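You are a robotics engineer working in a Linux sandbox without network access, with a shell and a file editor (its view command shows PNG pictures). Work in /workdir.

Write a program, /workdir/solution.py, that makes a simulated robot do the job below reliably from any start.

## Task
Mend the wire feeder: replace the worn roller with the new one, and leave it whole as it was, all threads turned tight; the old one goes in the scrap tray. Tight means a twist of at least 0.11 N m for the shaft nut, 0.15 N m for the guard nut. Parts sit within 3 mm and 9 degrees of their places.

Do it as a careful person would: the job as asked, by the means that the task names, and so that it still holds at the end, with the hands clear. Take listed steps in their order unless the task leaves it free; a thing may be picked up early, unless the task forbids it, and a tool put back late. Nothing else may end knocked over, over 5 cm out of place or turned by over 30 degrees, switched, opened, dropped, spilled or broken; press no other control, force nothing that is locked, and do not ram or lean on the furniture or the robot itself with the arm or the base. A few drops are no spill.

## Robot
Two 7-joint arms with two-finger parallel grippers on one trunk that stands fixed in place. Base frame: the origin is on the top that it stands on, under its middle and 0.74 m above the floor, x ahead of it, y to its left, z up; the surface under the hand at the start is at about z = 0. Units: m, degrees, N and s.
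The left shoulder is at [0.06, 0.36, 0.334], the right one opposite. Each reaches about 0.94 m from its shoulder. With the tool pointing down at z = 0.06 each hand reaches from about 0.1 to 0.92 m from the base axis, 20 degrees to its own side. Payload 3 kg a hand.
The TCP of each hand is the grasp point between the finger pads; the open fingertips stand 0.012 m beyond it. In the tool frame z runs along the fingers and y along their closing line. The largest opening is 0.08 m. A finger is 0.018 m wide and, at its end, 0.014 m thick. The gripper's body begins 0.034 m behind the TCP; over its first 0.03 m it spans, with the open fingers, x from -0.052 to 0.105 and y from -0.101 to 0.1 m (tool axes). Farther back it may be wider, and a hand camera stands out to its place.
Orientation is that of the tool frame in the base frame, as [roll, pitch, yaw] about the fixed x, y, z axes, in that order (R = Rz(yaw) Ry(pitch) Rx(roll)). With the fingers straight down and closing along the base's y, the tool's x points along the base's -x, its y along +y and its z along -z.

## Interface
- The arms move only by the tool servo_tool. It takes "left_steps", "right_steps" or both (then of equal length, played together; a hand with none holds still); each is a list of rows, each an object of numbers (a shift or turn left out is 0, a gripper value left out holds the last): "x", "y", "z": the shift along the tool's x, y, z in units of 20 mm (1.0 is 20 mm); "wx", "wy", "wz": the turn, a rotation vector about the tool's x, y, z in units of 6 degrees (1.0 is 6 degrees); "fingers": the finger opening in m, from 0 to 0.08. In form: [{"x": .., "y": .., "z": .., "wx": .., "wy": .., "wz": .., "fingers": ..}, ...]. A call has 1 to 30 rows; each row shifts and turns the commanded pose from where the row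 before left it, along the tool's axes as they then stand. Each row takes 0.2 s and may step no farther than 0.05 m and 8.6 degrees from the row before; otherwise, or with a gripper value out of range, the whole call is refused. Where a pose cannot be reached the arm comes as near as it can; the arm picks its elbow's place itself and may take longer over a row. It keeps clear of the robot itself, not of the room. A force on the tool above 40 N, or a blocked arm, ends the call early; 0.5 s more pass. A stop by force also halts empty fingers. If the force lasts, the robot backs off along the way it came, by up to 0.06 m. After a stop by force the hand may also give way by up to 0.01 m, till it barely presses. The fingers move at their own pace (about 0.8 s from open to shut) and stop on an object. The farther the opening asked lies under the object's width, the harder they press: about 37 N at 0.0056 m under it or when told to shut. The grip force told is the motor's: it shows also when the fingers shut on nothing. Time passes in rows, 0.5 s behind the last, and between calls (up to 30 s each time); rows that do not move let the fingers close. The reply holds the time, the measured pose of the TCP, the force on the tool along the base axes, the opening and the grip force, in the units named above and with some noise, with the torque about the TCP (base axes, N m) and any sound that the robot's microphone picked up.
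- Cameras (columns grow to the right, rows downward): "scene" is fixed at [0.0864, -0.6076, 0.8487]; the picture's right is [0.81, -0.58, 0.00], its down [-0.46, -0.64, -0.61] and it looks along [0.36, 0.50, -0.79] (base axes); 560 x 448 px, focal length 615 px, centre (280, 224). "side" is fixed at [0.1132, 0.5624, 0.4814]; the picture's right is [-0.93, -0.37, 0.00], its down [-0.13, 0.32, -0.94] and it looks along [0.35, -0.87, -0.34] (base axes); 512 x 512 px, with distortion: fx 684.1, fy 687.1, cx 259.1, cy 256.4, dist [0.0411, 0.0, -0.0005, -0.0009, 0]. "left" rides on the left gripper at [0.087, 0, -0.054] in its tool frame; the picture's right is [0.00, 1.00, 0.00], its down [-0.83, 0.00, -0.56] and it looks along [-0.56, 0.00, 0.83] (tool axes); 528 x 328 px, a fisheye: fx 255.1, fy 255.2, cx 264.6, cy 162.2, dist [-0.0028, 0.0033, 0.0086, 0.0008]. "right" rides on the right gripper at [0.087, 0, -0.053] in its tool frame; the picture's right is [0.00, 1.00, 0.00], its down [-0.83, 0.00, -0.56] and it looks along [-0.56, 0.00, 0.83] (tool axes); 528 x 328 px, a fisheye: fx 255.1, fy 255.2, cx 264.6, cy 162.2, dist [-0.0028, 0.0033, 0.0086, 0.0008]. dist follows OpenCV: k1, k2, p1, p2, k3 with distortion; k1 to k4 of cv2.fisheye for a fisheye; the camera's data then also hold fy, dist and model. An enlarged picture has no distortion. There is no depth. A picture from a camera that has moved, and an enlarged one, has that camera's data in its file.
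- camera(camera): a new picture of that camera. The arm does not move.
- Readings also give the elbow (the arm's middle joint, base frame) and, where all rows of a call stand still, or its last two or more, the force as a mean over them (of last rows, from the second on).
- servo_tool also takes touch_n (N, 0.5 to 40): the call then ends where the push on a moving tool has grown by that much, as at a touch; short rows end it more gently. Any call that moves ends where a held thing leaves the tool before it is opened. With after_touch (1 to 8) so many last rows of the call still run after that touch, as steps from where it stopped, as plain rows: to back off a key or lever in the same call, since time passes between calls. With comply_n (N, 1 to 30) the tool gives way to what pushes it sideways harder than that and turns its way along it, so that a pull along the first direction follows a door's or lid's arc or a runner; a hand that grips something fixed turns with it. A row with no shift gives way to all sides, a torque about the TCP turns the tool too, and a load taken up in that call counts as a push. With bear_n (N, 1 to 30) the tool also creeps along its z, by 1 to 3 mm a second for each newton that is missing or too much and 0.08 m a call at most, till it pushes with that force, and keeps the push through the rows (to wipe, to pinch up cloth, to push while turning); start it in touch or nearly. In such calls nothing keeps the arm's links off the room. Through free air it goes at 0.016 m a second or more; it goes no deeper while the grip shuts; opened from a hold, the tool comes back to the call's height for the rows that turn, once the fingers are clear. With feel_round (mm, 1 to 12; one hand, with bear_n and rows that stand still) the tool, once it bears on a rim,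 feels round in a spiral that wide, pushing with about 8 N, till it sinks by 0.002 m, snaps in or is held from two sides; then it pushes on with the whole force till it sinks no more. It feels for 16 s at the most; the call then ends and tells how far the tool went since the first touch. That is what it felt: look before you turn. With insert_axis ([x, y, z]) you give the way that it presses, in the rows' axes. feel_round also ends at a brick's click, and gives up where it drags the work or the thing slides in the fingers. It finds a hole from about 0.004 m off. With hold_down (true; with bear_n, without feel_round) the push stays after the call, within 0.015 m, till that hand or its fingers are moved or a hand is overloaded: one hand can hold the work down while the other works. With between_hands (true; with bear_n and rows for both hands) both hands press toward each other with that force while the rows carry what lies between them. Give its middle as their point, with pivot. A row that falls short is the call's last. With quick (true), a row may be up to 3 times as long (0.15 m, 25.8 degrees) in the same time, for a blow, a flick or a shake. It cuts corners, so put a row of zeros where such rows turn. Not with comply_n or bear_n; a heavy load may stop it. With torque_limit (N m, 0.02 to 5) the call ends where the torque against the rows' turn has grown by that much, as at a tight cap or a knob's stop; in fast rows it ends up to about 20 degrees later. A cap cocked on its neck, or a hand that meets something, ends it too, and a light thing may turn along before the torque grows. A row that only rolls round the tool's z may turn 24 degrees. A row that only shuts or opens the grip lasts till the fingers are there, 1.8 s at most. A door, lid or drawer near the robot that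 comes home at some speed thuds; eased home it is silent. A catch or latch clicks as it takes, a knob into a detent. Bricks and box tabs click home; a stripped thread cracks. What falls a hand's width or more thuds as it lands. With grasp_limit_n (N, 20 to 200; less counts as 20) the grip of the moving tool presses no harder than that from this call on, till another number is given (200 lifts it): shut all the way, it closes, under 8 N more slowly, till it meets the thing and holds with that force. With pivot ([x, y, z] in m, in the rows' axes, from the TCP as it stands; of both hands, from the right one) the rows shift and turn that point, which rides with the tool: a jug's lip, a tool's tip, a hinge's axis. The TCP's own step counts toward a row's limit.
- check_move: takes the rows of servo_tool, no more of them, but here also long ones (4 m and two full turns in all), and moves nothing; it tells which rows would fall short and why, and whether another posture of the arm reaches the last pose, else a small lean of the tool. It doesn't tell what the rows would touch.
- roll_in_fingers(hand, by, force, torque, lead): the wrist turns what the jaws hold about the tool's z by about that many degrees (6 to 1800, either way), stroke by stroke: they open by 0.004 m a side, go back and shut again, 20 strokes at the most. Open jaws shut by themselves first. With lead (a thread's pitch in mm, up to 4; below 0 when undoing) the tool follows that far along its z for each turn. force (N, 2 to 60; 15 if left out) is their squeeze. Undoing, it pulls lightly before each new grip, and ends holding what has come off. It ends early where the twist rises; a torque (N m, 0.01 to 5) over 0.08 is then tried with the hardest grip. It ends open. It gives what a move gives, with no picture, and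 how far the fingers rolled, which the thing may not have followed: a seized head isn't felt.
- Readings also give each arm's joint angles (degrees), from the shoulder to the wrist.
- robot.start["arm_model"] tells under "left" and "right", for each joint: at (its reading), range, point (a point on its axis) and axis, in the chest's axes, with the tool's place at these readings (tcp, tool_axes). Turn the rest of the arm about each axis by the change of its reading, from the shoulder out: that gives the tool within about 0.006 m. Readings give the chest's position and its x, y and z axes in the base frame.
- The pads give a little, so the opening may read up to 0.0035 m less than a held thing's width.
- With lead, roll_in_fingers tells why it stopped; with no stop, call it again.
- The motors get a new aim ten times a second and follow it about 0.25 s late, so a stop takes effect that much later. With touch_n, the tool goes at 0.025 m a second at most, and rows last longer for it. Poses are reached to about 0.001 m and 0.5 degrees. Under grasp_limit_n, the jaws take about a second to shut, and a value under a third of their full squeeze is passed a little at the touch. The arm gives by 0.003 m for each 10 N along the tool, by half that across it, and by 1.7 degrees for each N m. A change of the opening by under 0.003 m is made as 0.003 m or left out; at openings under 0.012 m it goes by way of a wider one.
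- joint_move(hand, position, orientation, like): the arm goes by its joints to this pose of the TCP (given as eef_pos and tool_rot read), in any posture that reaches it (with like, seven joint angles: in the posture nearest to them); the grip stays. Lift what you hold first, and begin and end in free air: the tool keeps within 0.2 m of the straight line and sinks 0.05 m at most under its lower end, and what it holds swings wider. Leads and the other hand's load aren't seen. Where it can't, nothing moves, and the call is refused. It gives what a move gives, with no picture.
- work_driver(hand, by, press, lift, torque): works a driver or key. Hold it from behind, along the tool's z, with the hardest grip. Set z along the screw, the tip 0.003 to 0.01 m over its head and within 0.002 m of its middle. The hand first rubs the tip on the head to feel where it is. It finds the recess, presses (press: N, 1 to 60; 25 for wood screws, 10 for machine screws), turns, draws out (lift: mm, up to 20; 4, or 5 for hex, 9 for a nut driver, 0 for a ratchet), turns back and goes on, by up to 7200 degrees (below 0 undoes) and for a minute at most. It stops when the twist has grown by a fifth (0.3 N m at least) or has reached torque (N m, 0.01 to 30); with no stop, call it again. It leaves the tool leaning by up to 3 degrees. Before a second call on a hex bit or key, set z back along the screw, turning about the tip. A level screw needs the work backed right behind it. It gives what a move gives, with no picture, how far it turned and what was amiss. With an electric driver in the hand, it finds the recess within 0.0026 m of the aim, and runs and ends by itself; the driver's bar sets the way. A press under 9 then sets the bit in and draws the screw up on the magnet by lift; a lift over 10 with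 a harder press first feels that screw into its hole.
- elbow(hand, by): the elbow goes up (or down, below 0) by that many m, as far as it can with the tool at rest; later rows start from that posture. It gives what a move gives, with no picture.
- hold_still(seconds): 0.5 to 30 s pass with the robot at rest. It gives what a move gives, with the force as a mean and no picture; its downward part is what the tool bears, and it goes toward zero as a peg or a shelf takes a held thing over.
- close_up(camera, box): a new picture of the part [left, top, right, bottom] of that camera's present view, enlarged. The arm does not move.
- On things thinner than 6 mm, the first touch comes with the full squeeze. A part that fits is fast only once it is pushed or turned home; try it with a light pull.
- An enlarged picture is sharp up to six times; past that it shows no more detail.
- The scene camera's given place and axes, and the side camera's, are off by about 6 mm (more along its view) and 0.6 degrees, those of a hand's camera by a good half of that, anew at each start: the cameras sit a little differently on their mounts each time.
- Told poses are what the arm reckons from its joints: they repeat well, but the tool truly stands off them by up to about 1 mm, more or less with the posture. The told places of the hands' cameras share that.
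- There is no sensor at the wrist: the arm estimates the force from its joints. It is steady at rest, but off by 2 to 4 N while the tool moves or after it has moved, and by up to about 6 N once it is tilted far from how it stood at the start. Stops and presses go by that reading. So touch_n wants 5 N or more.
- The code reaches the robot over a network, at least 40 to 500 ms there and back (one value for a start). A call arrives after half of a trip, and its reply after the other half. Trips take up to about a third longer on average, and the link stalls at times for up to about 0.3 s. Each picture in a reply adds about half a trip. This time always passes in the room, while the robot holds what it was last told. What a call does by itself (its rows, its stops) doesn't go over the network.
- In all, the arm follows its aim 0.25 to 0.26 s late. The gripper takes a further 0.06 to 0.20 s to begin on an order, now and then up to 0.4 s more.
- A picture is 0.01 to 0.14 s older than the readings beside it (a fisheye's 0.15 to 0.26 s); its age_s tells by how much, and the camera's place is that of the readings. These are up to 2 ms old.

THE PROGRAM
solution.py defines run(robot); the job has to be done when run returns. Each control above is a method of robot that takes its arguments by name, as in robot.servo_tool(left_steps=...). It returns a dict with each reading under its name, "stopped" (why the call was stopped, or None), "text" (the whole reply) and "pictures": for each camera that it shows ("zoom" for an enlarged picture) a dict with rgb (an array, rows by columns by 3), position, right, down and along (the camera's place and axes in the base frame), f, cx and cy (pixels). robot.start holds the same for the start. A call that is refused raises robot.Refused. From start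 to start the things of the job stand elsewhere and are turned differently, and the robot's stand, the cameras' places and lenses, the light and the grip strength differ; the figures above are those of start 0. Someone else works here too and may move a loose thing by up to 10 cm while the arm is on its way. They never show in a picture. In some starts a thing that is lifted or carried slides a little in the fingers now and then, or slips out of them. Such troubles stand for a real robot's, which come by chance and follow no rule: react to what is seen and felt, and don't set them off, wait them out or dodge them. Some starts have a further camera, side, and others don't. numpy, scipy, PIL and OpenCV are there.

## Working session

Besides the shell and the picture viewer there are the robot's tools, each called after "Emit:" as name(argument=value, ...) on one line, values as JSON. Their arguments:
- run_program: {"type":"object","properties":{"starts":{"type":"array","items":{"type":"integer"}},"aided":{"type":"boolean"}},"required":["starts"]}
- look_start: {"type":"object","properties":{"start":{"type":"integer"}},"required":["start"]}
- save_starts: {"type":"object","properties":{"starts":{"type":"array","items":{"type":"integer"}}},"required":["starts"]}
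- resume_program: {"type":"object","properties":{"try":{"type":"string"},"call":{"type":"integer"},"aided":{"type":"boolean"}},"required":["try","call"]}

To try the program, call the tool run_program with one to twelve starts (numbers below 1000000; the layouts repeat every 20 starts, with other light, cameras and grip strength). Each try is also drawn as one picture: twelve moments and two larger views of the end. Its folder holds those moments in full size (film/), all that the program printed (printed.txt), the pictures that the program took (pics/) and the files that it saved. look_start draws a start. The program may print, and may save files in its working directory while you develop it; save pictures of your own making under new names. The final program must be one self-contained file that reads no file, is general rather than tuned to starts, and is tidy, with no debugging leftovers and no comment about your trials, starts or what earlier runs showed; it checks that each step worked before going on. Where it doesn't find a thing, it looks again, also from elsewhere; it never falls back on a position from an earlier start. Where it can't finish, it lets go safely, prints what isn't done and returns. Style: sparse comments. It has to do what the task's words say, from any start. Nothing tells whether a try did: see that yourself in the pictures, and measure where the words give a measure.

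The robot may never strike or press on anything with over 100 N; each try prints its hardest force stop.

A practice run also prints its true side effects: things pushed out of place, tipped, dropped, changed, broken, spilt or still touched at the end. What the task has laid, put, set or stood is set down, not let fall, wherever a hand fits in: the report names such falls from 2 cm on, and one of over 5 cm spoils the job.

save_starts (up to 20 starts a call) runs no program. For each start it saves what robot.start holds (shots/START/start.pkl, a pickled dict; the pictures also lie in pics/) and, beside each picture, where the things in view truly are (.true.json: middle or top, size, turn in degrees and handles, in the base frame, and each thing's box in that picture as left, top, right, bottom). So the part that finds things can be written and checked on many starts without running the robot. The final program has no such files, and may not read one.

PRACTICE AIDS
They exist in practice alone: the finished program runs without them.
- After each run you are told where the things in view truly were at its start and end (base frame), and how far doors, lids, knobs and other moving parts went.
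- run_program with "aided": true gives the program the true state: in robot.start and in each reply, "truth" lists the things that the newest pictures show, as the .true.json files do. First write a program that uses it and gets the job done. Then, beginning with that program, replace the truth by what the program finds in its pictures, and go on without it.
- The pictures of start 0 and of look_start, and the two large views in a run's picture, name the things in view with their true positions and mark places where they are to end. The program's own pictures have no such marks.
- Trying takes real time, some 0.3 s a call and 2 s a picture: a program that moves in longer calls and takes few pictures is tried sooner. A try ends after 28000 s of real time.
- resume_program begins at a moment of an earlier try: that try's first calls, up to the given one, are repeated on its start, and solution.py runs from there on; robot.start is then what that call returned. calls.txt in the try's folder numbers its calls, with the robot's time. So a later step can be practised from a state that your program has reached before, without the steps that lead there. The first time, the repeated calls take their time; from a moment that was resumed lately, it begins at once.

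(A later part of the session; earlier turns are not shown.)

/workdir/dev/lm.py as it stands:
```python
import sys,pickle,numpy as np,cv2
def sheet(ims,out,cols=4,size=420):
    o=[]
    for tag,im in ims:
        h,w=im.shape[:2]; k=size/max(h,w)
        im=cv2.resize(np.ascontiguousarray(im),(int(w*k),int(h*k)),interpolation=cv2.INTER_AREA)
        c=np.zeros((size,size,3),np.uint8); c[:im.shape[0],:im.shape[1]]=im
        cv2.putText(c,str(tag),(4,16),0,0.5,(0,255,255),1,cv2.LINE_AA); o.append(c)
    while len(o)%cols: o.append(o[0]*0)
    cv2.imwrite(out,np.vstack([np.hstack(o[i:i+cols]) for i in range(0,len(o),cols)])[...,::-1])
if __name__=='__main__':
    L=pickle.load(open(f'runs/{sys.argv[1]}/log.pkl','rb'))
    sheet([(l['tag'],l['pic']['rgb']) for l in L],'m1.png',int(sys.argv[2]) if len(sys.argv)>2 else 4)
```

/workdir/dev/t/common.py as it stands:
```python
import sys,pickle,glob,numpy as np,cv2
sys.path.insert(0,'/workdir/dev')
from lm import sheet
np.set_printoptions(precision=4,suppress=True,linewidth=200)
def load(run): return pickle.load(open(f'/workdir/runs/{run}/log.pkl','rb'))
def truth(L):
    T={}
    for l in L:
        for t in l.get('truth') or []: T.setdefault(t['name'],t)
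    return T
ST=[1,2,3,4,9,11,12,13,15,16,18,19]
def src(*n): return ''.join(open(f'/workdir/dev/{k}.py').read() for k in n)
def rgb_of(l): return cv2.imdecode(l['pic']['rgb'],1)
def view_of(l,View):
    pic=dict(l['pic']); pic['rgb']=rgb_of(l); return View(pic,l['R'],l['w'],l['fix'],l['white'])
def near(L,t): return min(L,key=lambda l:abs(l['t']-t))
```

Emit:
run_program(starts=[200,201,202,203,204,205,206,207,208,209,210,211], aided=true)

```text
start 200: the program ran to its end; ended at 652 s after 430 calls; force stops 0; side effects: none; picture: runs/034_start200/film.png
truly, at the start (base frame, m): new roller middle [0.288, -0.252, 0.008], turned 86.0 degrees; shaft collar middle [0.368, -0.13, 0.069], turned -90.0 degrees; pressure yoke middle [0.395, -0.13, 0.06], turned -90.0 degrees; roller guard middle [0.368, -0.13, 0.106], turned -90.0 degrees; shaft nut middle [0.368, -0.13, 0.082], turned -90.0 degrees; guard nut middle [0.368, -0.178, 0.109], turned -90.0 degrees; worn roller middle [0.368, -0.13, 0.057], turned -90.0 degrees; scrap top [0.377, -0.346, 0.004], turned -15.0 degrees; spool nut middle [0.38, 0.0, 0.098], turned -90.0 degrees; wire spool middle [0.38, 0.0, 0.068], turned -90.0 degrees; feeder leaflet middle [0.623, -0.209, 0.133], turned -88.0 degrees; scrap tray middle [0.377, -0.346, 0.015], turned -15.0 degrees; centre disc middle [0.475, 0.27, 0.014], turned 90.0 degrees
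truly, at the end (base frame, m): new roller middle [0.288, -0.252, 0.008], turned 86.0 degrees; shaft collar middle [0.368, -0.13, 0.069], turned -90.0 degrees; pressure yoke middle [0.406, -0.131, 0.059], turned -90.0 degrees; roller guard middle [0.272, -0.078, 0.011], turned -86.0 degrees; shaft nut middle [0.348, -0.102, 0.054], turned -117.0 degrees; guard nut middle [0.271, -0.16, 0.01], turned -166.0 degrees; worn roller middle [0.368, -0.13, 0.057], turned -90.0 degrees; scrap top [0.377, -0.346, 0.004], turned -15.0 degrees; scrap tray middle [0.377, -0.346, 0.015], turned -15.0 degrees; spool nut middle [0.38, 0.0, 0.098], turned -90.0 degrees; wire spool middle [0.38, 0.0, 0.068], turned -90.0 degrees; feeder leaflet middle [0.623, -0.209, 0.133], turned -88.0 degrees
guard nut z150>[  0 -47 114] t0; guard nut z150>[  0 -47 115] t0; guard nut z149>[-95 -24  10] t180; guard z149>[-96  52  11] t0; yoke z134>[37  0 59] t23; shaft nut z135>[ 0  0 88] t0; shaft nut z150>[ 0  0 88] t0; shaft nut z151>[-20  28  54] t0; the collar could not be taken off; the worn roller could not be taken off; new roller z150>[ -80 -121    8] t0;

start 201: the program ran to its end; ended at 587 s after 386 calls; force stops 0; side effects: none; picture: runs/034_start201/film.png
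truly, at the start (base frame, m): new roller middle [0.208, -0.195, 0.008], turned -112.0 degrees; shaft collar middle [0.318, -0.23, 0.069], turned -90.0 degrees; pressure yoke middle [0.345, -0.23, 0.06], turned -90.0 degrees; roller guard middle [0.318, -0.23, 0.106], turned -90.0 degrees; shaft nut middle [0.318, -0.23, 0.082], turned -90.0 degrees; guard nut middle [0.318, -0.278, 0.109], turned -90.0 degrees; worn roller middle [0.318, -0.23, 0.057], turned -90.0 degrees; scrap top [0.273, -0.419, 0.004], turned -93.0 degrees; spool nut middle [0.33, -0.1, 0.098], turned -90.0 degrees; feeder leaflet middle [0.58, -0.18, 0.133], turned -94.0 degrees; wire spool middle [0.33, -0.1, 0.068], turned -90.0 degrees; centre disc middle [0.425, 0.17, 0.014], turned 90.0 degrees; scrap tray middle [0.273, -0.419, 0.015], turned -93.0 degrees; petal holder middle [0.425, 0.255, 0.019], turned -90.0 degrees; spoon leaf middle [0.345, 0.232, 0.034], turned -90.0 degrees; stem parts board middle [0.325, 0.215, 0.011], turned -90.0 degrees
truly, at the end (base frame, m): new roller middle [0.172, -0.314, 0.008], turned -83.0 degrees; shaft collar middle [0.318, -0.231, 0.069], turned -90.0 degrees; pressure yoke middle [0.345, -0.23, 0.06], turned -90.0 degrees; roller guard middle [0.154, -0.216, 0.011], turned -70.0 degrees; shaft nut middle [0.309, -0.194, 0.057], turned 151.0 degrees; guard nut middle [0.253, -0.076, 0.012], turned 36.0 degrees; worn roller middle [0.318, -0.23, 0.057], turned -90.0 degrees; scrap top [0.273, -0.419, 0.004], turned -93.0 degrees; spool nut middle [0.33, -0.1, 0.098], turned -90.0 degrees; scrap tray middle [0.273, -0.419, 0.015], turned -93.0 degrees; wire spool middle [0.33, -0.1, 0.068], turned -90.0 degrees; feeder leaflet middle [0.58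, -0.18, 0.133], turned -94.0 degrees
guard nut z150>[-67  39  10] t180; guard z148>[  0   0 106] t0; guard z148>[-163   13   11] t0; yoke z191>[27  0 60] t0; the yoke does not come free; shaft nut z72>[ 0  0 82] t0; shaft nut z150>[-8 35 57] t90; the collar could not be taken off; the worn roller could not be taken off; new roller z150>[-145  -84    8] t0;

start 202: the program ran to its end; ended at 860 s after 589 calls; force stops 0; side effects: none; picture: runs/034_start202/film.png
truly, at the start (base frame, m): new roller middle [0.257, -0.205, 0.008], turned -129.0 degrees; shaft collar middle [0.368, -0.23, 0.069], turned -90.0 degrees; pressure yoke middle [0.395, -0.23, 0.06], turned -90.0 degrees; roller guard middle [0.368, -0.23, 0.106], turned -90.0 degrees; shaft nut middle [0.368, -0.23, 0.082], turned -90.0 degrees; guard nut middle [0.368, -0.278, 0.109], turned -90.0 degrees; worn roller middle [0.368, -0.23, 0.057], turned -90.0 degrees; scrap top [0.247, -0.44, 0.004], turned 167.0 degrees; spool nut middle [0.38, -0.1, 0.098], turned -90.0 degrees; feeder leaflet middle [0.603, -0.194, 0.133], turned -91.0 degrees; wire spool middle [0.38, -0.1, 0.068], turned -90.0 degrees; scrap tray middle [0.247, -0.44, 0.015], turned 167.0 degrees; centre disc middle [0.475, 0.17, 0.014], turned 90.0 degrees
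truly, at the end (base frame, m): new roller middle [0.264, -0.241, 0.008], turned -32.0 degrees; shaft collar middle [0.369, -0.23, 0.069], turned -90.0 degrees; pressure yoke middle [0.4, -0.23, 0.06], turned -79.0 degrees; roller guard middle [0.195, -0.209, 0.011], turned -103.0 degrees; shaft nut middle [0.335, -0.194, 0.054], turned 117.0 degrees; guard nut middle [0.299, -0.184, 0.01], turned -109.0 degrees; worn roller middle [0.368, -0.23, 0.057], turned -90.0 degrees; scrap top [0.247, -0.44, 0.004], turned 167.0 degrees; spool nut middle [0.38, -0.1, 0.098], turned -90.0 degrees; wire spool middle [0.38, -0.1, 0.068], turned -90.0 degrees; scrap tray middle [0.247, -0.44, 0.015], turned 167.0 degrees; feeder leaflet middle [0.603, -0.194, 0.133], turned -91.0 degrees; stem sleeve middle [0.265, 0.16, 0.028], turned 90.0 degrees
guard nut z149>[-69  44  10] t0; guard z149>[  0   0 106] t0; guard z149>[  0   0 106] t0; guard z148>[-173   20   11] t180; yoke z104>[27  0 60] t0; yoke z119>[27  0 60] t0; yoke z103>[27  0 60] t0; yoke z103>[29  0 74] t10; shaft nut z150>[ 0  0 88] t0; shaft nut z119>[ 0  0 88] t0; shaft nut z119>[ 0  0 88] t0; shaft nut z118>[ 0  0 88] t0; shaft nut z150>[-33  35  54] t0; the collar could not be taken off; the worn roller could not be taken off; new roller z150>[-104  -11    8] t180;

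start 203: the program ran to its end; ended at 936 s after 508 calls; force stops 0; side effects: wf knob on the floor; wf roller worn was dropped, not set down; picture: runs/034_start203/film.png
truly, at the start (base frame, m): new roller middle [0.383, -0.279, 0.008], turned -130.0 degrees; shaft collar middle [0.368, -0.13, 0.069], turned -90.0 degrees; pressure yoke middle [0.395, -0.13, 0.06], turned -90.0 degrees; roller guard middle [0.368, -0.13, 0.106], turned -90.0 degrees; shaft nut middle [0.368, -0.13, 0.082], turned -90.0 degrees; guard nut middle [0.368, -0.178, 0.109], turned -90.0 degrees; worn roller middle [0.368, -0.13, 0.057], turned -90.0 degrees; scrap top [0.235, -0.213, 0.004], turned 22.0 degrees; feeder leaflet middle [0.628, -0.114, 0.133], turned -91.0 degrees; spool nut middle [0.38, 0.0, 0.098], turned -90.0 degrees; wire spool middle [0.38, 0.0, 0.068], turned -90.0 degrees
truly, at the end (base frame, m): new roller middle [0.383, -0.279, 0.008], turned -130.0 degrees; shaft collar middle [0.303, -0.151, 0.008], turned -30.0 degrees; pressure yoke middle [0.503, -0.079, 0.015], turned -90.0 degrees; roller guard middle [0.207, -0.124, 0.011], turned 35.0 degrees; shaft nut middle [-0.298, -2.522, -0.728], turned -79.0 degrees; guard nut middle [0.292, -0.13, 0.011], turned 33.0 degrees; worn roller middle [0.287, -0.165, 0.018], turned 110.0 degrees; scrap top [0.234, -0.213, 0.004], turned 22.0 degrees; scrap tray middle [0.234, -0.213, 0.015], turned 22.0 degrees; spool nut middle [0.38, 0.0, 0.098], turned -90.0 degrees; wire spool middle [0.38, 0.0, 0.068], turned -90.0 degrees; feeder leaflet middle [0.628, -0.114, 0.133], turned -92.0 degrees
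guard nut z149>[  0 -48 114] t0; guard nut z149>[-75   0  11] t55; guard z149>[-160    5   11] t180; yoke z119>[27  0 60] t0; yoke z190>[135  50  15] t91; shaft nut z150>[ 0  0 88] t0; shaft nut z150>[ -665 -2392  -728] t90; collar z156>[-1  1 82] t52; worn roller z135>[ 0  0 57] t0; worn roller z119>[ 0  0 57] t0; worn roller z216>[-80 -35  18] t90; new roller z132>[  15 -149    8] t0;

start 204: the program ran to its end; ended at 414 s after 238 calls; force stops 4, the hardest at 42 N; side effects: wf guard nut on the floor; picture: runs/034_start204/film.png
truly, at the start (base frame, m): new roller middle [0.468, -0.202, 0.008], turned -10.0 degrees; shaft collar middle [0.368, -0.13, 0.069], turned -90.0 degrees; pressure yoke middle [0.395, -0.13, 0.06], turned -90.0 degrees; roller guard middle [0.368, -0.13, 0.106], turned -90.0 degrees; shaft nut middle [0.368, -0.13, 0.082], turned -90.0 degrees; guard nut middle [0.368, -0.178, 0.109], turned -90.0 degrees; worn roller middle [0.368, -0.13, 0.057], turned -90.0 degrees; scrap top [0.43, -0.354, 0.004], turned -73.0 degrees; feeder leaflet middle [0.639, -0.111, 0.133], turned -91.0 degrees; scrap tray middle [0.43, -0.354, 0.015], turned -73.0 degrees; spool nut middle [0.38, 0.0, 0.098], turned -90.0 degrees; wire spool middle [0.38, 0.0, 0.068], turned -90.0 degrees
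truly, at the end (base frame, m): new roller middle [0.441, -0.179, 0.053], turned 18.0 degrees; shaft collar middle [0.368, -0.13, 0.069], turned -90.0 degrees; pressure yoke middle [0.398, -0.128, 0.074], turned -84.0 degrees; roller guard middle [0.236, -0.087, 0.011], turned -110.0 degrees; shaft nut middle [0.368, -0.13, 0.082], turned -90.0 degrees; guard nut middle [-1.094, -0.535, -0.727], turned -6.0 degrees; worn roller middle [0.368, -0.13, 0.057], turned -90.0 degrees; scrap top [0.43, -0.354, 0.004], turned -73.0 degrees; spool nut middle [0.38, 0.0, 0.098], turned -90.0 degrees; wire spool middle [0.38, 0.0, 0.068], turned -90.0 degrees; feeder leaflet middle [0.639, -0.111, 0.133], turned -91.0 degrees; scrap tray middle [0.43, -0.354, 0.015], turned -73.0 degrees
guard nut z150>[-1462  -405  -727] t90; guard z149>[-132   42   11] t180; yoke z104>[27  1 74] t10; the shaft nut could not be gripped; the collar could not be taken off; the worn roller could not be taken off; new roller z151>[ 72 -49  53] t0;

start 205: the program ran to its end; ended at 343 s after 219 calls; force stops 7, the hardest at 46 N; side effects: none; picture: runs/034_start205/film.png
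truly, at the start (base frame, m): new roller middle [0.2, -0.186, 0.008], turned -96.0 degrees; shaft collar middle [0.368, -0.13, 0.069], turned -90.0 degrees; pressure yoke middle [0.395, -0.13, 0.06], turned -90.0 degrees; roller guard middle [0.368, -0.13, 0.106], turned -90.0 degrees; shaft nut middle [0.368, -0.13, 0.082], turned -90.0 degrees; guard nut middle [0.368, -0.178, 0.109], turned -90.0 degrees; worn roller middle [0.368, -0.13, 0.057], turned -90.0 degrees; scrap top [0.406, -0.324, 0.004], turned 86.0 degrees; spool nut middle [0.38, 0.0, 0.098], turned -90.0 degrees; wire spool middle [0.38, 0.0, 0.068], turned -90.0 degrees; feeder leaflet middle [0.617, -0.069, 0.133], turned -91.0 degrees; scrap tray middle [0.406, -0.324, 0.015], turned 86.0 degrees; centre disc middle [0.475, 0.27, 0.014], turned 90.0 degrees
truly, at the end (base frame, m): new roller middle [0.2, -0.187, 0.008], turned -96.0 degrees; shaft collar middle [0.368, -0.13, 0.069], turned -90.0 degrees; pressure yoke middle [0.395, -0.13, 0.06], turned -90.0 degrees; roller guard middle [0.369, -0.13, 0.106], turned -90.0 degrees; shaft nut middle [0.368, -0.13, 0.082], turned -90.0 degrees; guard nut middle [0.101, -0.108, 0.01], turned -74.0 degrees; worn roller middle [0.368, -0.13, 0.057], turned -90.0 degrees; scrap top [0.406, -0.324, 0.004], turned 86.0 degrees; spool nut middle [0.38, 0.0, 0.098], turned -90.0 degrees; wire spool middle [0.38, 0.0, 0.068], turned -90.0 degrees; scrap tray middle [0.406, -0.324, 0.015], turned 86.0 degrees; feeder leaflet middle [0.617, -0.069, 0.133], turned -91.0 degrees
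guard nut z149>[-267   21   10] t180; guard z148>[ -4  -1 110] t17; the yoke could not be taken off; the shaft nut could not be gripped; the collar could not be taken off; the worn roller could not be taken off; new roller z112>[-168  -57    8] t0;

start 206: the program ran to its end; ended at 1080 s after 709 calls; force stops 0; side effects: wf roller worn was dropped, not set down; picture: runs/034_start206/film.png
truly, at the start (base frame, m): new roller middle [0.185, -0.142, 0.008], turned -163.0 degrees; shaft collar middle [0.368, -0.13, 0.069], turned -90.0 degrees; pressure yoke middle [0.395, -0.13, 0.06], turned -90.0 degrees; roller guard middle [0.368, -0.13, 0.106], turned -90.0 degrees; shaft nut middle [0.368, -0.13, 0.082], turned -90.0 degrees; guard nut middle [0.368, -0.178, 0.109], turned -90.0 degrees; worn roller middle [0.368, -0.13, 0.057], turned -90.0 degrees; scrap top [0.357, -0.325, 0.004], turned 48.0 degrees; feeder leaflet middle [0.587, -0.114, 0.133], turned -77.0 degrees; spool nut middle [0.38, 0.0, 0.098], turned -90.0 degrees; wire spool middle [0.38, 0.0, 0.068], turned -90.0 degrees; scrap tray middle [0.357, -0.325, 0.015], turned 48.0 degrees; centre disc middle [0.475, 0.27, 0.014], turned 90.0 degrees
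truly, at the end (base frame, m): new roller middle [0.16, -0.146, 0.008], turned 166.0 degrees; shaft collar middle [0.297, -0.135, 0.008], turned -166.0 degrees; pressure yoke middle [0.434, -0.103, 0.055], turned -40.0 degrees; roller guard middle [0.228, -0.197, 0.011], turned -96.0 degrees; shaft nut middle [0.293, -0.092, 0.009], turned -156.0 degrees; guard nut middle [0.277, -0.139, 0.01], turned 126.0 degrees; worn roller middle [0.318, -0.139, 0.053], turned 94.0 degrees; scrap top [0.357, -0.325, 0.004], turned 48.0 degrees; spool nut middle [0.38, 0.0, 0.098], turned -90.0 degrees; wire spool middle [0.38, 0.0, 0.068], turned -90.0 degrees; scrap tray middle [0.357, -0.325, 0.015], turned 48.0 degrees; feeder leaflet middle [0.587, -0.114, 0.133], turned -77.0 degrees; stem sleeve middle [0.265, 0.26, 0.028], turned 90.0 degrees
guard nut z149>[-89  -9  10] t0; guard z148>[-156  -62   21] t9; yoke z103>[27  0 60] t0; yoke z104>[27  0 60] t0; yoke z103>[27  0 60] t0; yoke z135>[27  0 60] t0; yoke z134>[66 26 55] t36; shaft nut z151>[ 0  0 88] t0; shaft nut z119>[ 0  0 88] t0; shaft nut z150>[ 0  0 88] t0; shaft nut z118>[ 0  0 88] t0; shaft nut z135>[ 0  0 88] t0; shaft nut z151>[-73  36   9] t0; collar z156>[ 0  0 69] t0; collar z156>[-70  -5   8] t90; worn roller z150>[ 0  0 57] t0; worn roller z160>[-49  -9  53] t180; new roller z151>[-207  -16    8] t0;

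start 207: the program ran to its end; ended at 846 s after 519 calls; force stops 0; side effects: none; picture: runs/034_start207/film.png
truly, at the start (base frame, m): new roller middle [0.282, -0.353, 0.008], turned 31.0 degrees; shaft collar middle [0.368, -0.13, 0.069], turned -90.0 degrees; pressure yoke middle [0.395, -0.13, 0.06], turned -90.0 degrees; roller guard middle [0.368, -0.13, 0.106], turned -90.0 degrees; shaft nut middle [0.368, -0.13, 0.082], turned -90.0 degrees; guard nut middle [0.368, -0.178, 0.109], turned -90.0 degrees; worn roller middle [0.368, -0.13, 0.057], turned -90.0 degrees; scrap top [0.408, -0.329, 0.004], turned -96.0 degrees; spool nut middle [0.38, 0.0, 0.098], turned -90.0 degrees; wire spool middle [0.38, 0.0, 0.068], turned -90.0 degrees; feeder leaflet middle [0.636, -0.154, 0.133], turned -88.0 degrees; scrap tray middle [0.408, -0.329, 0.015], turned -96.0 degrees
truly, at the end (base frame, m): new roller middle [0.294, -0.318, 0.008], turned 43.0 degrees; shaft collar middle [0.349, -0.103, 0.049], turned -77.0 degrees; pressure yoke middle [0.499, -0.152, 0.015], turned -100.0 degrees; roller guard middle [0.231, -0.08, 0.013], turned 162.0 degrees; shaft nut middle [0.438, -0.144, 0.056], turned -83.0 degrees; guard nut middle [0.274, -0.132, 0.011], turned -76.0 degrees; worn roller middle [0.368, -0.134, 0.083], turned -107.0 degrees; scrap top [0.408, -0.329, 0.004], turned -96.0 degrees; scrap tray middle [0.408, -0.329, 0.015], turned -96.0 degrees; spool nut middle [0.38, 0.0, 0.098], turned -90.0 degrees; wire spool middle [0.38, 0.0, 0.068], turned -90.0 degrees; feeder leaflet middle [0.637, -0.154, 0.133], turned -89.0 degrees
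guard nut z149>[-94  -3  11] t55; guard z148>[-137   48   13] t139; yoke z172>[130 -23  15] t180; shaft nut z118>[ 0 -1 88] t0; shaft nut z151>[ 0 -1 88] t0; shaft nut z119>[ 0 -1 88] t0; shaft nut z150>[ 0 -1 88] t0; shaft nut z151>[ 69 -15  56] t53; collar z156>[-19  25  49] t0; worn roller z135>[ 0 -1 57] t0; worn roller z161>[ 0 -5 83] t38; new roller z150>[ -74 -189    8] t0;

start 208: the program ran to its end; ended at 1010 s after 662 calls; force stops 0; side effects: none; picture: runs/034_start208/film.png
truly, at the start (base frame, m): new roller middle [0.257, -0.166, 0.008], turned 91.0 degrees; shaft collar middle [0.368, -0.13, 0.069], turned -90.0 degrees; pressure yoke middle [0.395, -0.13, 0.06], turned -90.0 degrees; roller guard middle [0.368, -0.13, 0.106], turned -90.0 degrees; shaft nut middle [0.368, -0.13, 0.082], turned -90.0 degrees; guard nut middle [0.368, -0.178, 0.109], turned -90.0 degrees; worn roller middle [0.368, -0.13, 0.057], turned -90.0 degrees; scrap top [0.43, -0.339, 0.004], turned -88.0 degrees; spool nut middle [0.38, 0.0, 0.098], turned -90.0 degrees; feeder leaflet middle [0.623, -0.002, 0.133], turned -91.0 degrees; wire spool middle [0.38, 0.0, 0.068], turned -90.0 degrees; centre disc middle [0.475, 0.27, 0.014], turned 90.0 degrees; scrap tray middle [0.43, -0.339, 0.015], turned -88.0 degrees; stem sleeve middle [0.265, 0.26, 0.028], turned 90.0 degrees
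truly, at the end (base frame, m): new roller middle [0.239, -0.229, 0.008], turned 106.0 degrees; shaft collar middle [0.225, 0.001, 0.004], turned -177.0 degrees; pressure yoke middle [0.498, -0.121, 0.015], turned 84.0 degrees; roller guard middle [0.184, -0.131, 0.011], turned 6.0 degrees; shaft nut middle [0.277, -0.095, 0.012], turned -2.0 degrees; guard nut middle [0.064, -0.091, 0.013], turned -3.0 degrees; worn roller middle [0.361, -0.153, 0.063], turned -160.0 degrees; scrap top [0.43, -0.339, 0.004], turned -88.0 degrees; scrap tray middle [0.43, -0.339, 0.015], turned -88.0 degrees; spool nut middle [0.38, 0.0, 0.098], turned -90.0 degrees; wire spool middle [0.38, 0.0, 0.068], turned -90.0 degrees; feeder leaflet middle [0.623, -0.002, 0.133], turned -91.0 degrees
guard nut z150>[-302   38   13] t90; guard z149>[-156  -11   22] t9; yoke z190>[42  2 64] t32; shaft nut z119>[ 1  0 88] t0; shaft nut z150>[ 1  0 88] t0; shaft nut z134>[ 1  0 88] t0; shaft nut z150>[ 1  0 88] t0; shaft nut z118>[ 1  0 88] t0; shaft nut z150>[-89  34  12] t90; collar z156>[-141  130    4] t180; worn roller z134>[ 1  0 57] t0; worn roller z133>[ 1  0 57] t0; worn roller z150>[ 1  0 57] t0; worn roller z151>[ 1  0 57] t0; worn roller z150>[ 1  0 57] t0; worn roller z167>[ -5 -23  63] t139; new roller z151>[-127  -99    8] t180;

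start 209: the program ran to its end; ended at 794 s after 482 calls; force stops 0; side effects: none; picture: runs/034_start209/film.png
truly, at the start (base frame, m): new roller middle [0.299, -0.373, 0.008], turned -8.0 degrees; shaft collar middle [0.368, -0.18, 0.069], turned -90.0 degrees; pressure yoke middle [0.395, -0.18, 0.06], turned -90.0 degrees; roller guard middle [0.368, -0.18, 0.106], turned -90.0 degrees; shaft nut middle [0.368, -0.18, 0.082], turned -90.0 degrees; guard nut middle [0.368, -0.228, 0.109], turned -90.0 degrees; worn roller middle [0.368, -0.18, 0.057], turned -90.0 degrees; scrap top [0.482, -0.386, 0.004], turned -58.0 degrees; feeder leaflet middle [0.611, -0.084, 0.133], turned -88.0 degrees; spool nut middle [0.38, -0.05, 0.098], turned -90.0 degrees; wire spool middle [0.38, -0.05, 0.068], turned -90.0 degrees; scrap tray middle [0.482, -0.386, 0.015], turned -58.0 degrees; centre disc middle [0.475, 0.22, 0.014], turned 90.0 degrees
truly, at the end (base frame, m): new roller middle [0.421, -0.448, 0.008], turned 42.0 degrees; shaft collar middle [0.348, -0.155, 0.049], turned -77.0 degrees; pressure yoke middle [0.411, -0.205, 0.062], turned -127.0 degrees; roller guard middle [0.237, -0.182, 0.011], turned -90.0 degrees; shaft nut middle [0.217, -0.098, 0.009], turned 144.0 degrees; guard nut middle [0.297, -0.173, 0.01], turned 133.0 degrees; worn roller middle [0.368, -0.18, 0.057], turned -90.0 degrees; scrap top [0.482, -0.386, 0.004], turned -58.0 degrees; scrap tray middle [0.482, -0.386, 0.015], turned -58.0 degrees; spool nut middle [0.38, -0.05, 0.098], turned -90.0 degrees; wire spool middle [0.38, -0.05, 0.068], turned -90.0 degrees; feeder leaflet middle [0.611, -0.084, 0.133], turned -88.0 degrees
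guard nut z150>[  0 -48 114] t0; guard nut z150>[-73   5  10] t0; guard z148>[-131   -2   11] t0; yoke z172>[ 39 -17  60] t0; shaft nut z150>[ 0  0 88] t0; shaft nut z150>[-151   81    9] t180; collar z122>[ 0  0 69] t0; collar z156>[ 0  0 69] t0; collar z155>[-20  24  49] t0; the worn roller could not be taken off; new roller z150>[  52 -268    8] t0;

start 210: the program ran to its end; ended at 802 s after 514 calls; force stops 0; side effects: wf guard nut on the floor; picture: runs/034_start210/film.png
truly, at the start (base frame, m): new roller middle [0.38, -0.301, 0.008], turned 132.0 degrees; shaft collar middle [0.368, -0.13, 0.069], turned -90.0 degrees; pressure yoke middle [0.395, -0.13, 0.06], turned -90.0 degrees; roller guard middle [0.368, -0.13, 0.106], turned -90.0 degrees; shaft nut middle [0.368, -0.13, 0.082], turned -90.0 degrees; guard nut middle [0.368, -0.178, 0.109], turned -90.0 degrees; worn roller middle [0.368, -0.13, 0.057], turned -90.0 degrees; scrap top [0.258, -0.31, 0.004], turned -4.0 degrees; feeder leaflet middle [0.585, -0.07, 0.133], turned -78.0 degrees; spool nut middle [0.38, 0.0, 0.098], turned -90.0 degrees; wire spool middle [0.38, 0.0, 0.068], turned -90.0 degrees; scrap tray middle [0.258, -0.31, 0.015], turned -4.0 degrees
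truly, at the end (base frame, m): new roller middle [0.384, -0.297, 0.008], turned 131.0 degrees; shaft collar middle [0.36, -0.12, 0.069], turned -85.0 degrees; pressure yoke middle [0.422, -0.126, 0.059], turned -60.0 degrees; roller guard middle [0.237, -0.122, 0.011], turned -90.0 degrees; shaft nut middle [0.33, -0.087, 0.054], turned 126.0 degrees; guard nut middle [-0.28, -0.238, -0.727], turned 161.0 degrees; worn roller middle [0.368, -0.13, 0.057], turned -90.0 degrees; scrap top [0.258, -0.31, 0.004], turned -4.0 degrees; scrap tray middle [0.258, -0.31, 0.015], turned -4.0 degrees; spool nut middle [0.38, 0.0, 0.098], turned -90.0 degrees; feeder leaflet middle [0.585, -0.07, 0.133], turned -78.0 degrees; wire spool middle [0.38, 0.0, 0.068], turned -90.0 degrees
guard nut z150>[  0 -48 114] t0; guard nut z150>[-648 -108 -727] t90; guard z148>[-131    7   11] t0; yoke z134>[50  4 59] t53; shaft nut z151>[ 0  0 88] t0; shaft nut z150>[ 0  0 88] t0; shaft nut z150>[ 0  0 88] t0; shaft nut z151>[-38  42  54] t0; collar z155>[ 0  0 69] t0; collar z122>[ 0  0 69] t0; collar z155>[-8  9 69] t0; the worn roller could not be taken off; new roller z69>[  16 -167    8] t0;

start 211: the program ran to its end; ended at 559 s after 334 calls; force stops 5, the hardest at 63 N; side effects: none; picture: runs/034_start211/film.png
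truly, at the start (base frame, m): new roller middle [0.212, -0.236, 0.008], turned -175.0 degrees; shaft collar middle [0.318, -0.18, 0.069], turned -90.0 degrees; pressure yoke middle [0.345, -0.18, 0.06], turned -90.0 degrees; roller guard middle [0.318, -0.18, 0.106], turned -90.0 degrees; shaft nut middle [0.318, -0.18, 0.082], turned -90.0 degrees; guard nut middle [0.318, -0.228, 0.109], turned -90.0 degrees; worn roller middle [0.318, -0.18, 0.057], turned -90.0 degrees; scrap top [0.278, -0.36, 0.004], turned 91.0 degrees; feeder leaflet middle [0.548, -0.065, 0.133], turned -84.0 degrees; spool nut middle [0.33, -0.05, 0.098], turned -90.0 degrees; wire spool middle [0.33, -0.05, 0.068], turned -90.0 degrees; scrap tray middle [0.278, -0.36, 0.015], turned 91.0 degrees
truly, at the end (base frame, m): new roller middle [0.213, -0.234, 0.008], turned -175.0 degrees; shaft collar middle [0.318, -0.18, 0.069], turned -90.0 degrees; pressure yoke middle [0.345, -0.18, 0.06], turned -90.0 degrees; roller guard middle [0.432, -0.137, 0.011], turned 95.0 degrees; shaft nut middle [0.318, -0.18, 0.083], turned -23.0 degrees; guard nut middle [0.075, -0.168, 0.013], turned -101.0 degrees; worn roller middle [0.318, -0.18, 0.057], turned -90.0 degrees; scrap top [0.278, -0.36, 0.004], turned 91.0 degrees; scrap tray middle [0.278, -0.36, 0.015], turned 91.0 degrees; spool nut middle [0.33, -0.05, 0.098], turned -90.0 degrees; wire spool middle [0.33, -0.05, 0.068], turned -90.0 degrees; feeder leaflet middle [0.549, -0.065, 0.133], turned -84.0 degrees
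guard nut z150>[  0 -48 115] t0; guard nut z150>[  0 -48 115] t0; guard nut z150>[  0 -48 115] t0; guard nut z150>[-243   11   13] t90; guard z149>[  5  -1 110] t22; the yoke could not be taken off; the shaft nut could not be gripped; the collar could not be taken off; the worn roller could not be taken off; new roller z132>[-105  -54    8] t0;
```

```bash
cd /workdir; cat > dev/t/cases.py <<'E'
from common import *
def cases(pattern):
    out=[]
    for d in sorted(glob.glob(f'/workdir/runs/{pattern}')):
        try: C,room=pickle.load(open(d+'/cases.pkl','rb'))
        except FileNotFoundError: continue
        L=pickle.load(open(d+'/log.pkl','rb'))
        for c in C:
            c=dict(c,run=d.split('/')[-1],room=room,L=L); t=c['truth']
            c['rel']=t['c']-room['shaft']; c['tilt']=t['tilt']
            out.append(c)
    return out
SEAT={'guard nut':(0,-.048),'yoke':(.027,0)}
def odd(c): return c['rel'][2]>-.1 and not (np.hypot(*(c['rel'][:2]-SEAT.get(c['part'],(0,0))))<.003 and c['tilt']<5)
E
python3 - <<'E'
import sys; sys.path.insert(0,'dev/t')
from cases import *
C=[c for c in cases('034*') if odd(c)]
ims=[('%s %s t%s'%(c['run'][-3:],(c['rel']*1e3).astype(int),c['tilt']),rgb_of(c['L'][c['n0']+4])) for c in C if c['part']=='yoke']
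sheet(ims[:12],'m1.png',4,380)
ims=[('%s %s t%s'%(c['run'][-3:],(c['rel']*1e3).astype(int),c['tilt']),rgb_of(c['L'][c['n0']+4])) for c in C if c['part']=='guard']
sheet(ims[:12],'m2.png',4,380)
E
```

```text
(no output)
```

View /workdir/m1.png

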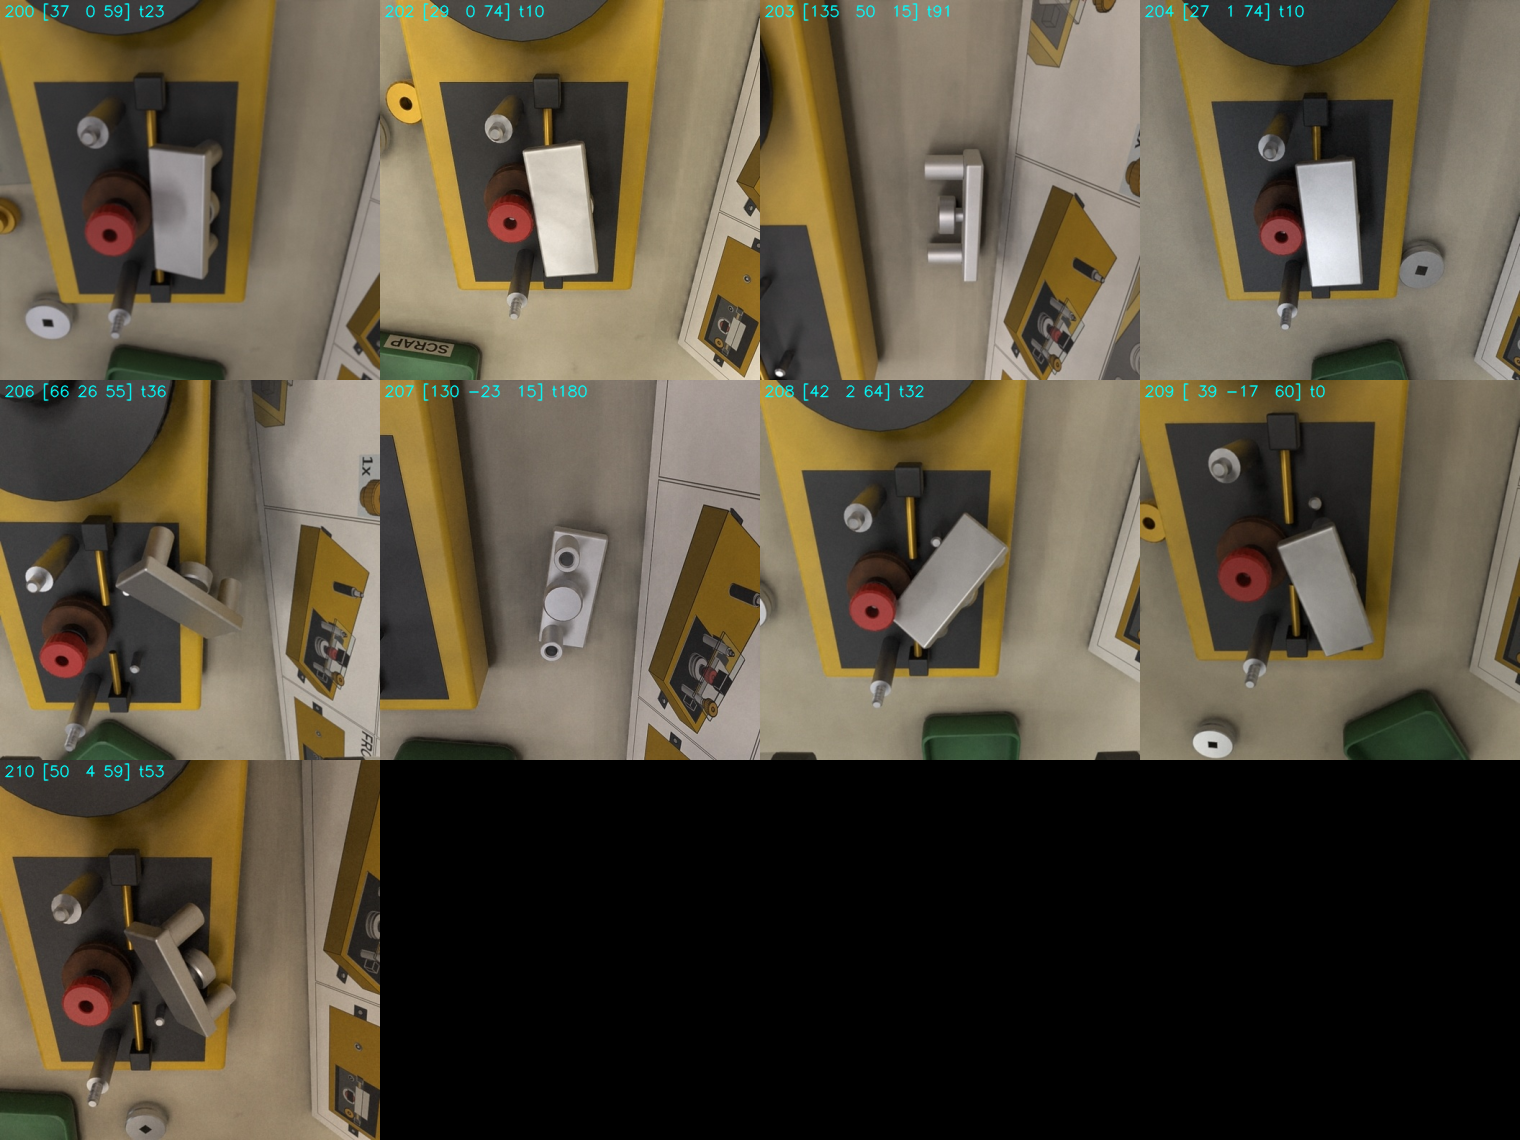

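View /workdir/m2.png

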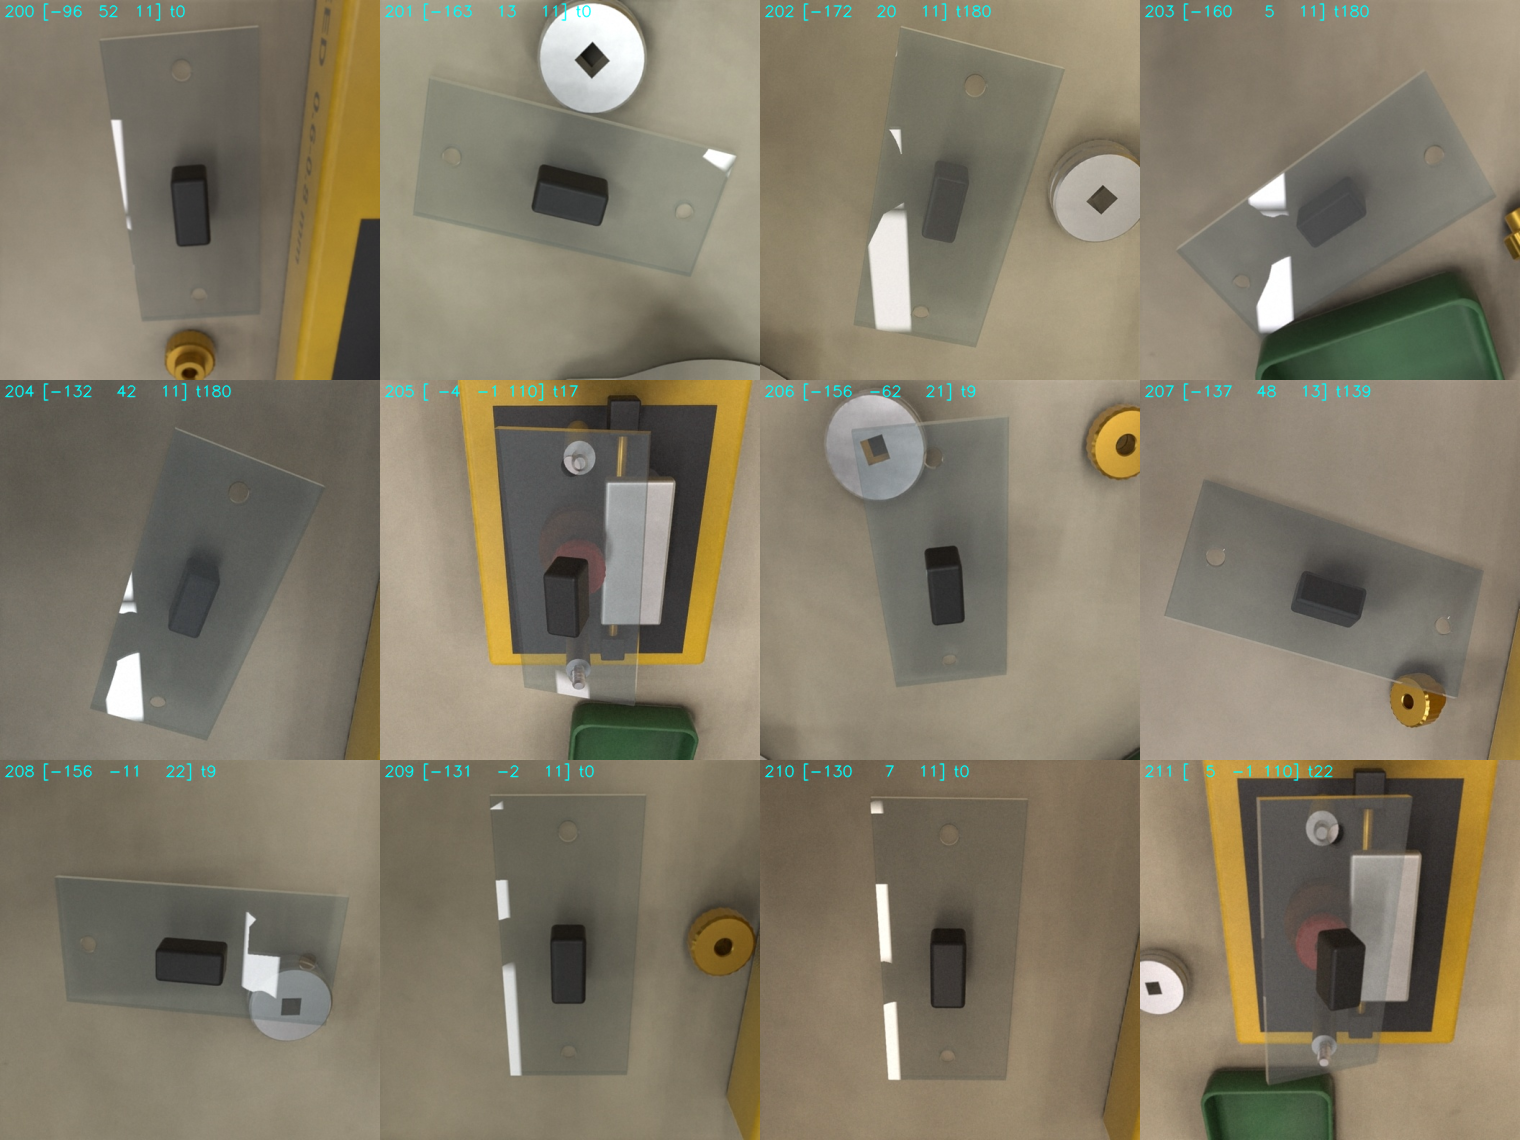

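```bash
cd /workdir; python3 - <<'E'
import sys; sys.path.insert(0,'dev/t')
from cases import *
C=[c for c in cases('034*') if odd(c)]
print(len(C),{p:sum(c['part']==p for c in C) for p in {c['part'] for c in C}})
S=[c for c in C if c['part'] in('collar','worn roller')]+[c for c in C if 'nut' in c['part'] and c['tilt']>5][:8]+[c for c in C if c['part']=='new roller' and c['rel'][2]>.02]
ims=[('%s %s t%s'%(c['run'][-3:],(c['rel']*1e3).astype(int),c['tilt']),rgb_of(c['L'][c['n0']+4])) for c in S]
sheet(ims[:20],'m1.png',5,310)
print(ims[0][1].shape,{k:v for k,v in S[0]['L'][-1]['pic'].items() if k!='rgb'})
E
```

```text
61 {'shaft nut': 8, 'collar': 6, 'worn roller': 4, 'yoke': 9, 'guard': 12, 'guard nut': 10, 'new roller': 12}
(528, 528, 3) {'position': array([ 0.2962, -0.2785,  0.2237]), 'right': array([ 0.0057,  1.    , -0.0019]), 'down': array([ 0.8254, -0.0037,  0.5646]), 'along': array([ 0.5645, -0.0049, -0.8254]), 'f': 798.1, 'cx': 261.8, 'cy': 462.6, 'age_s': 0.174}
```

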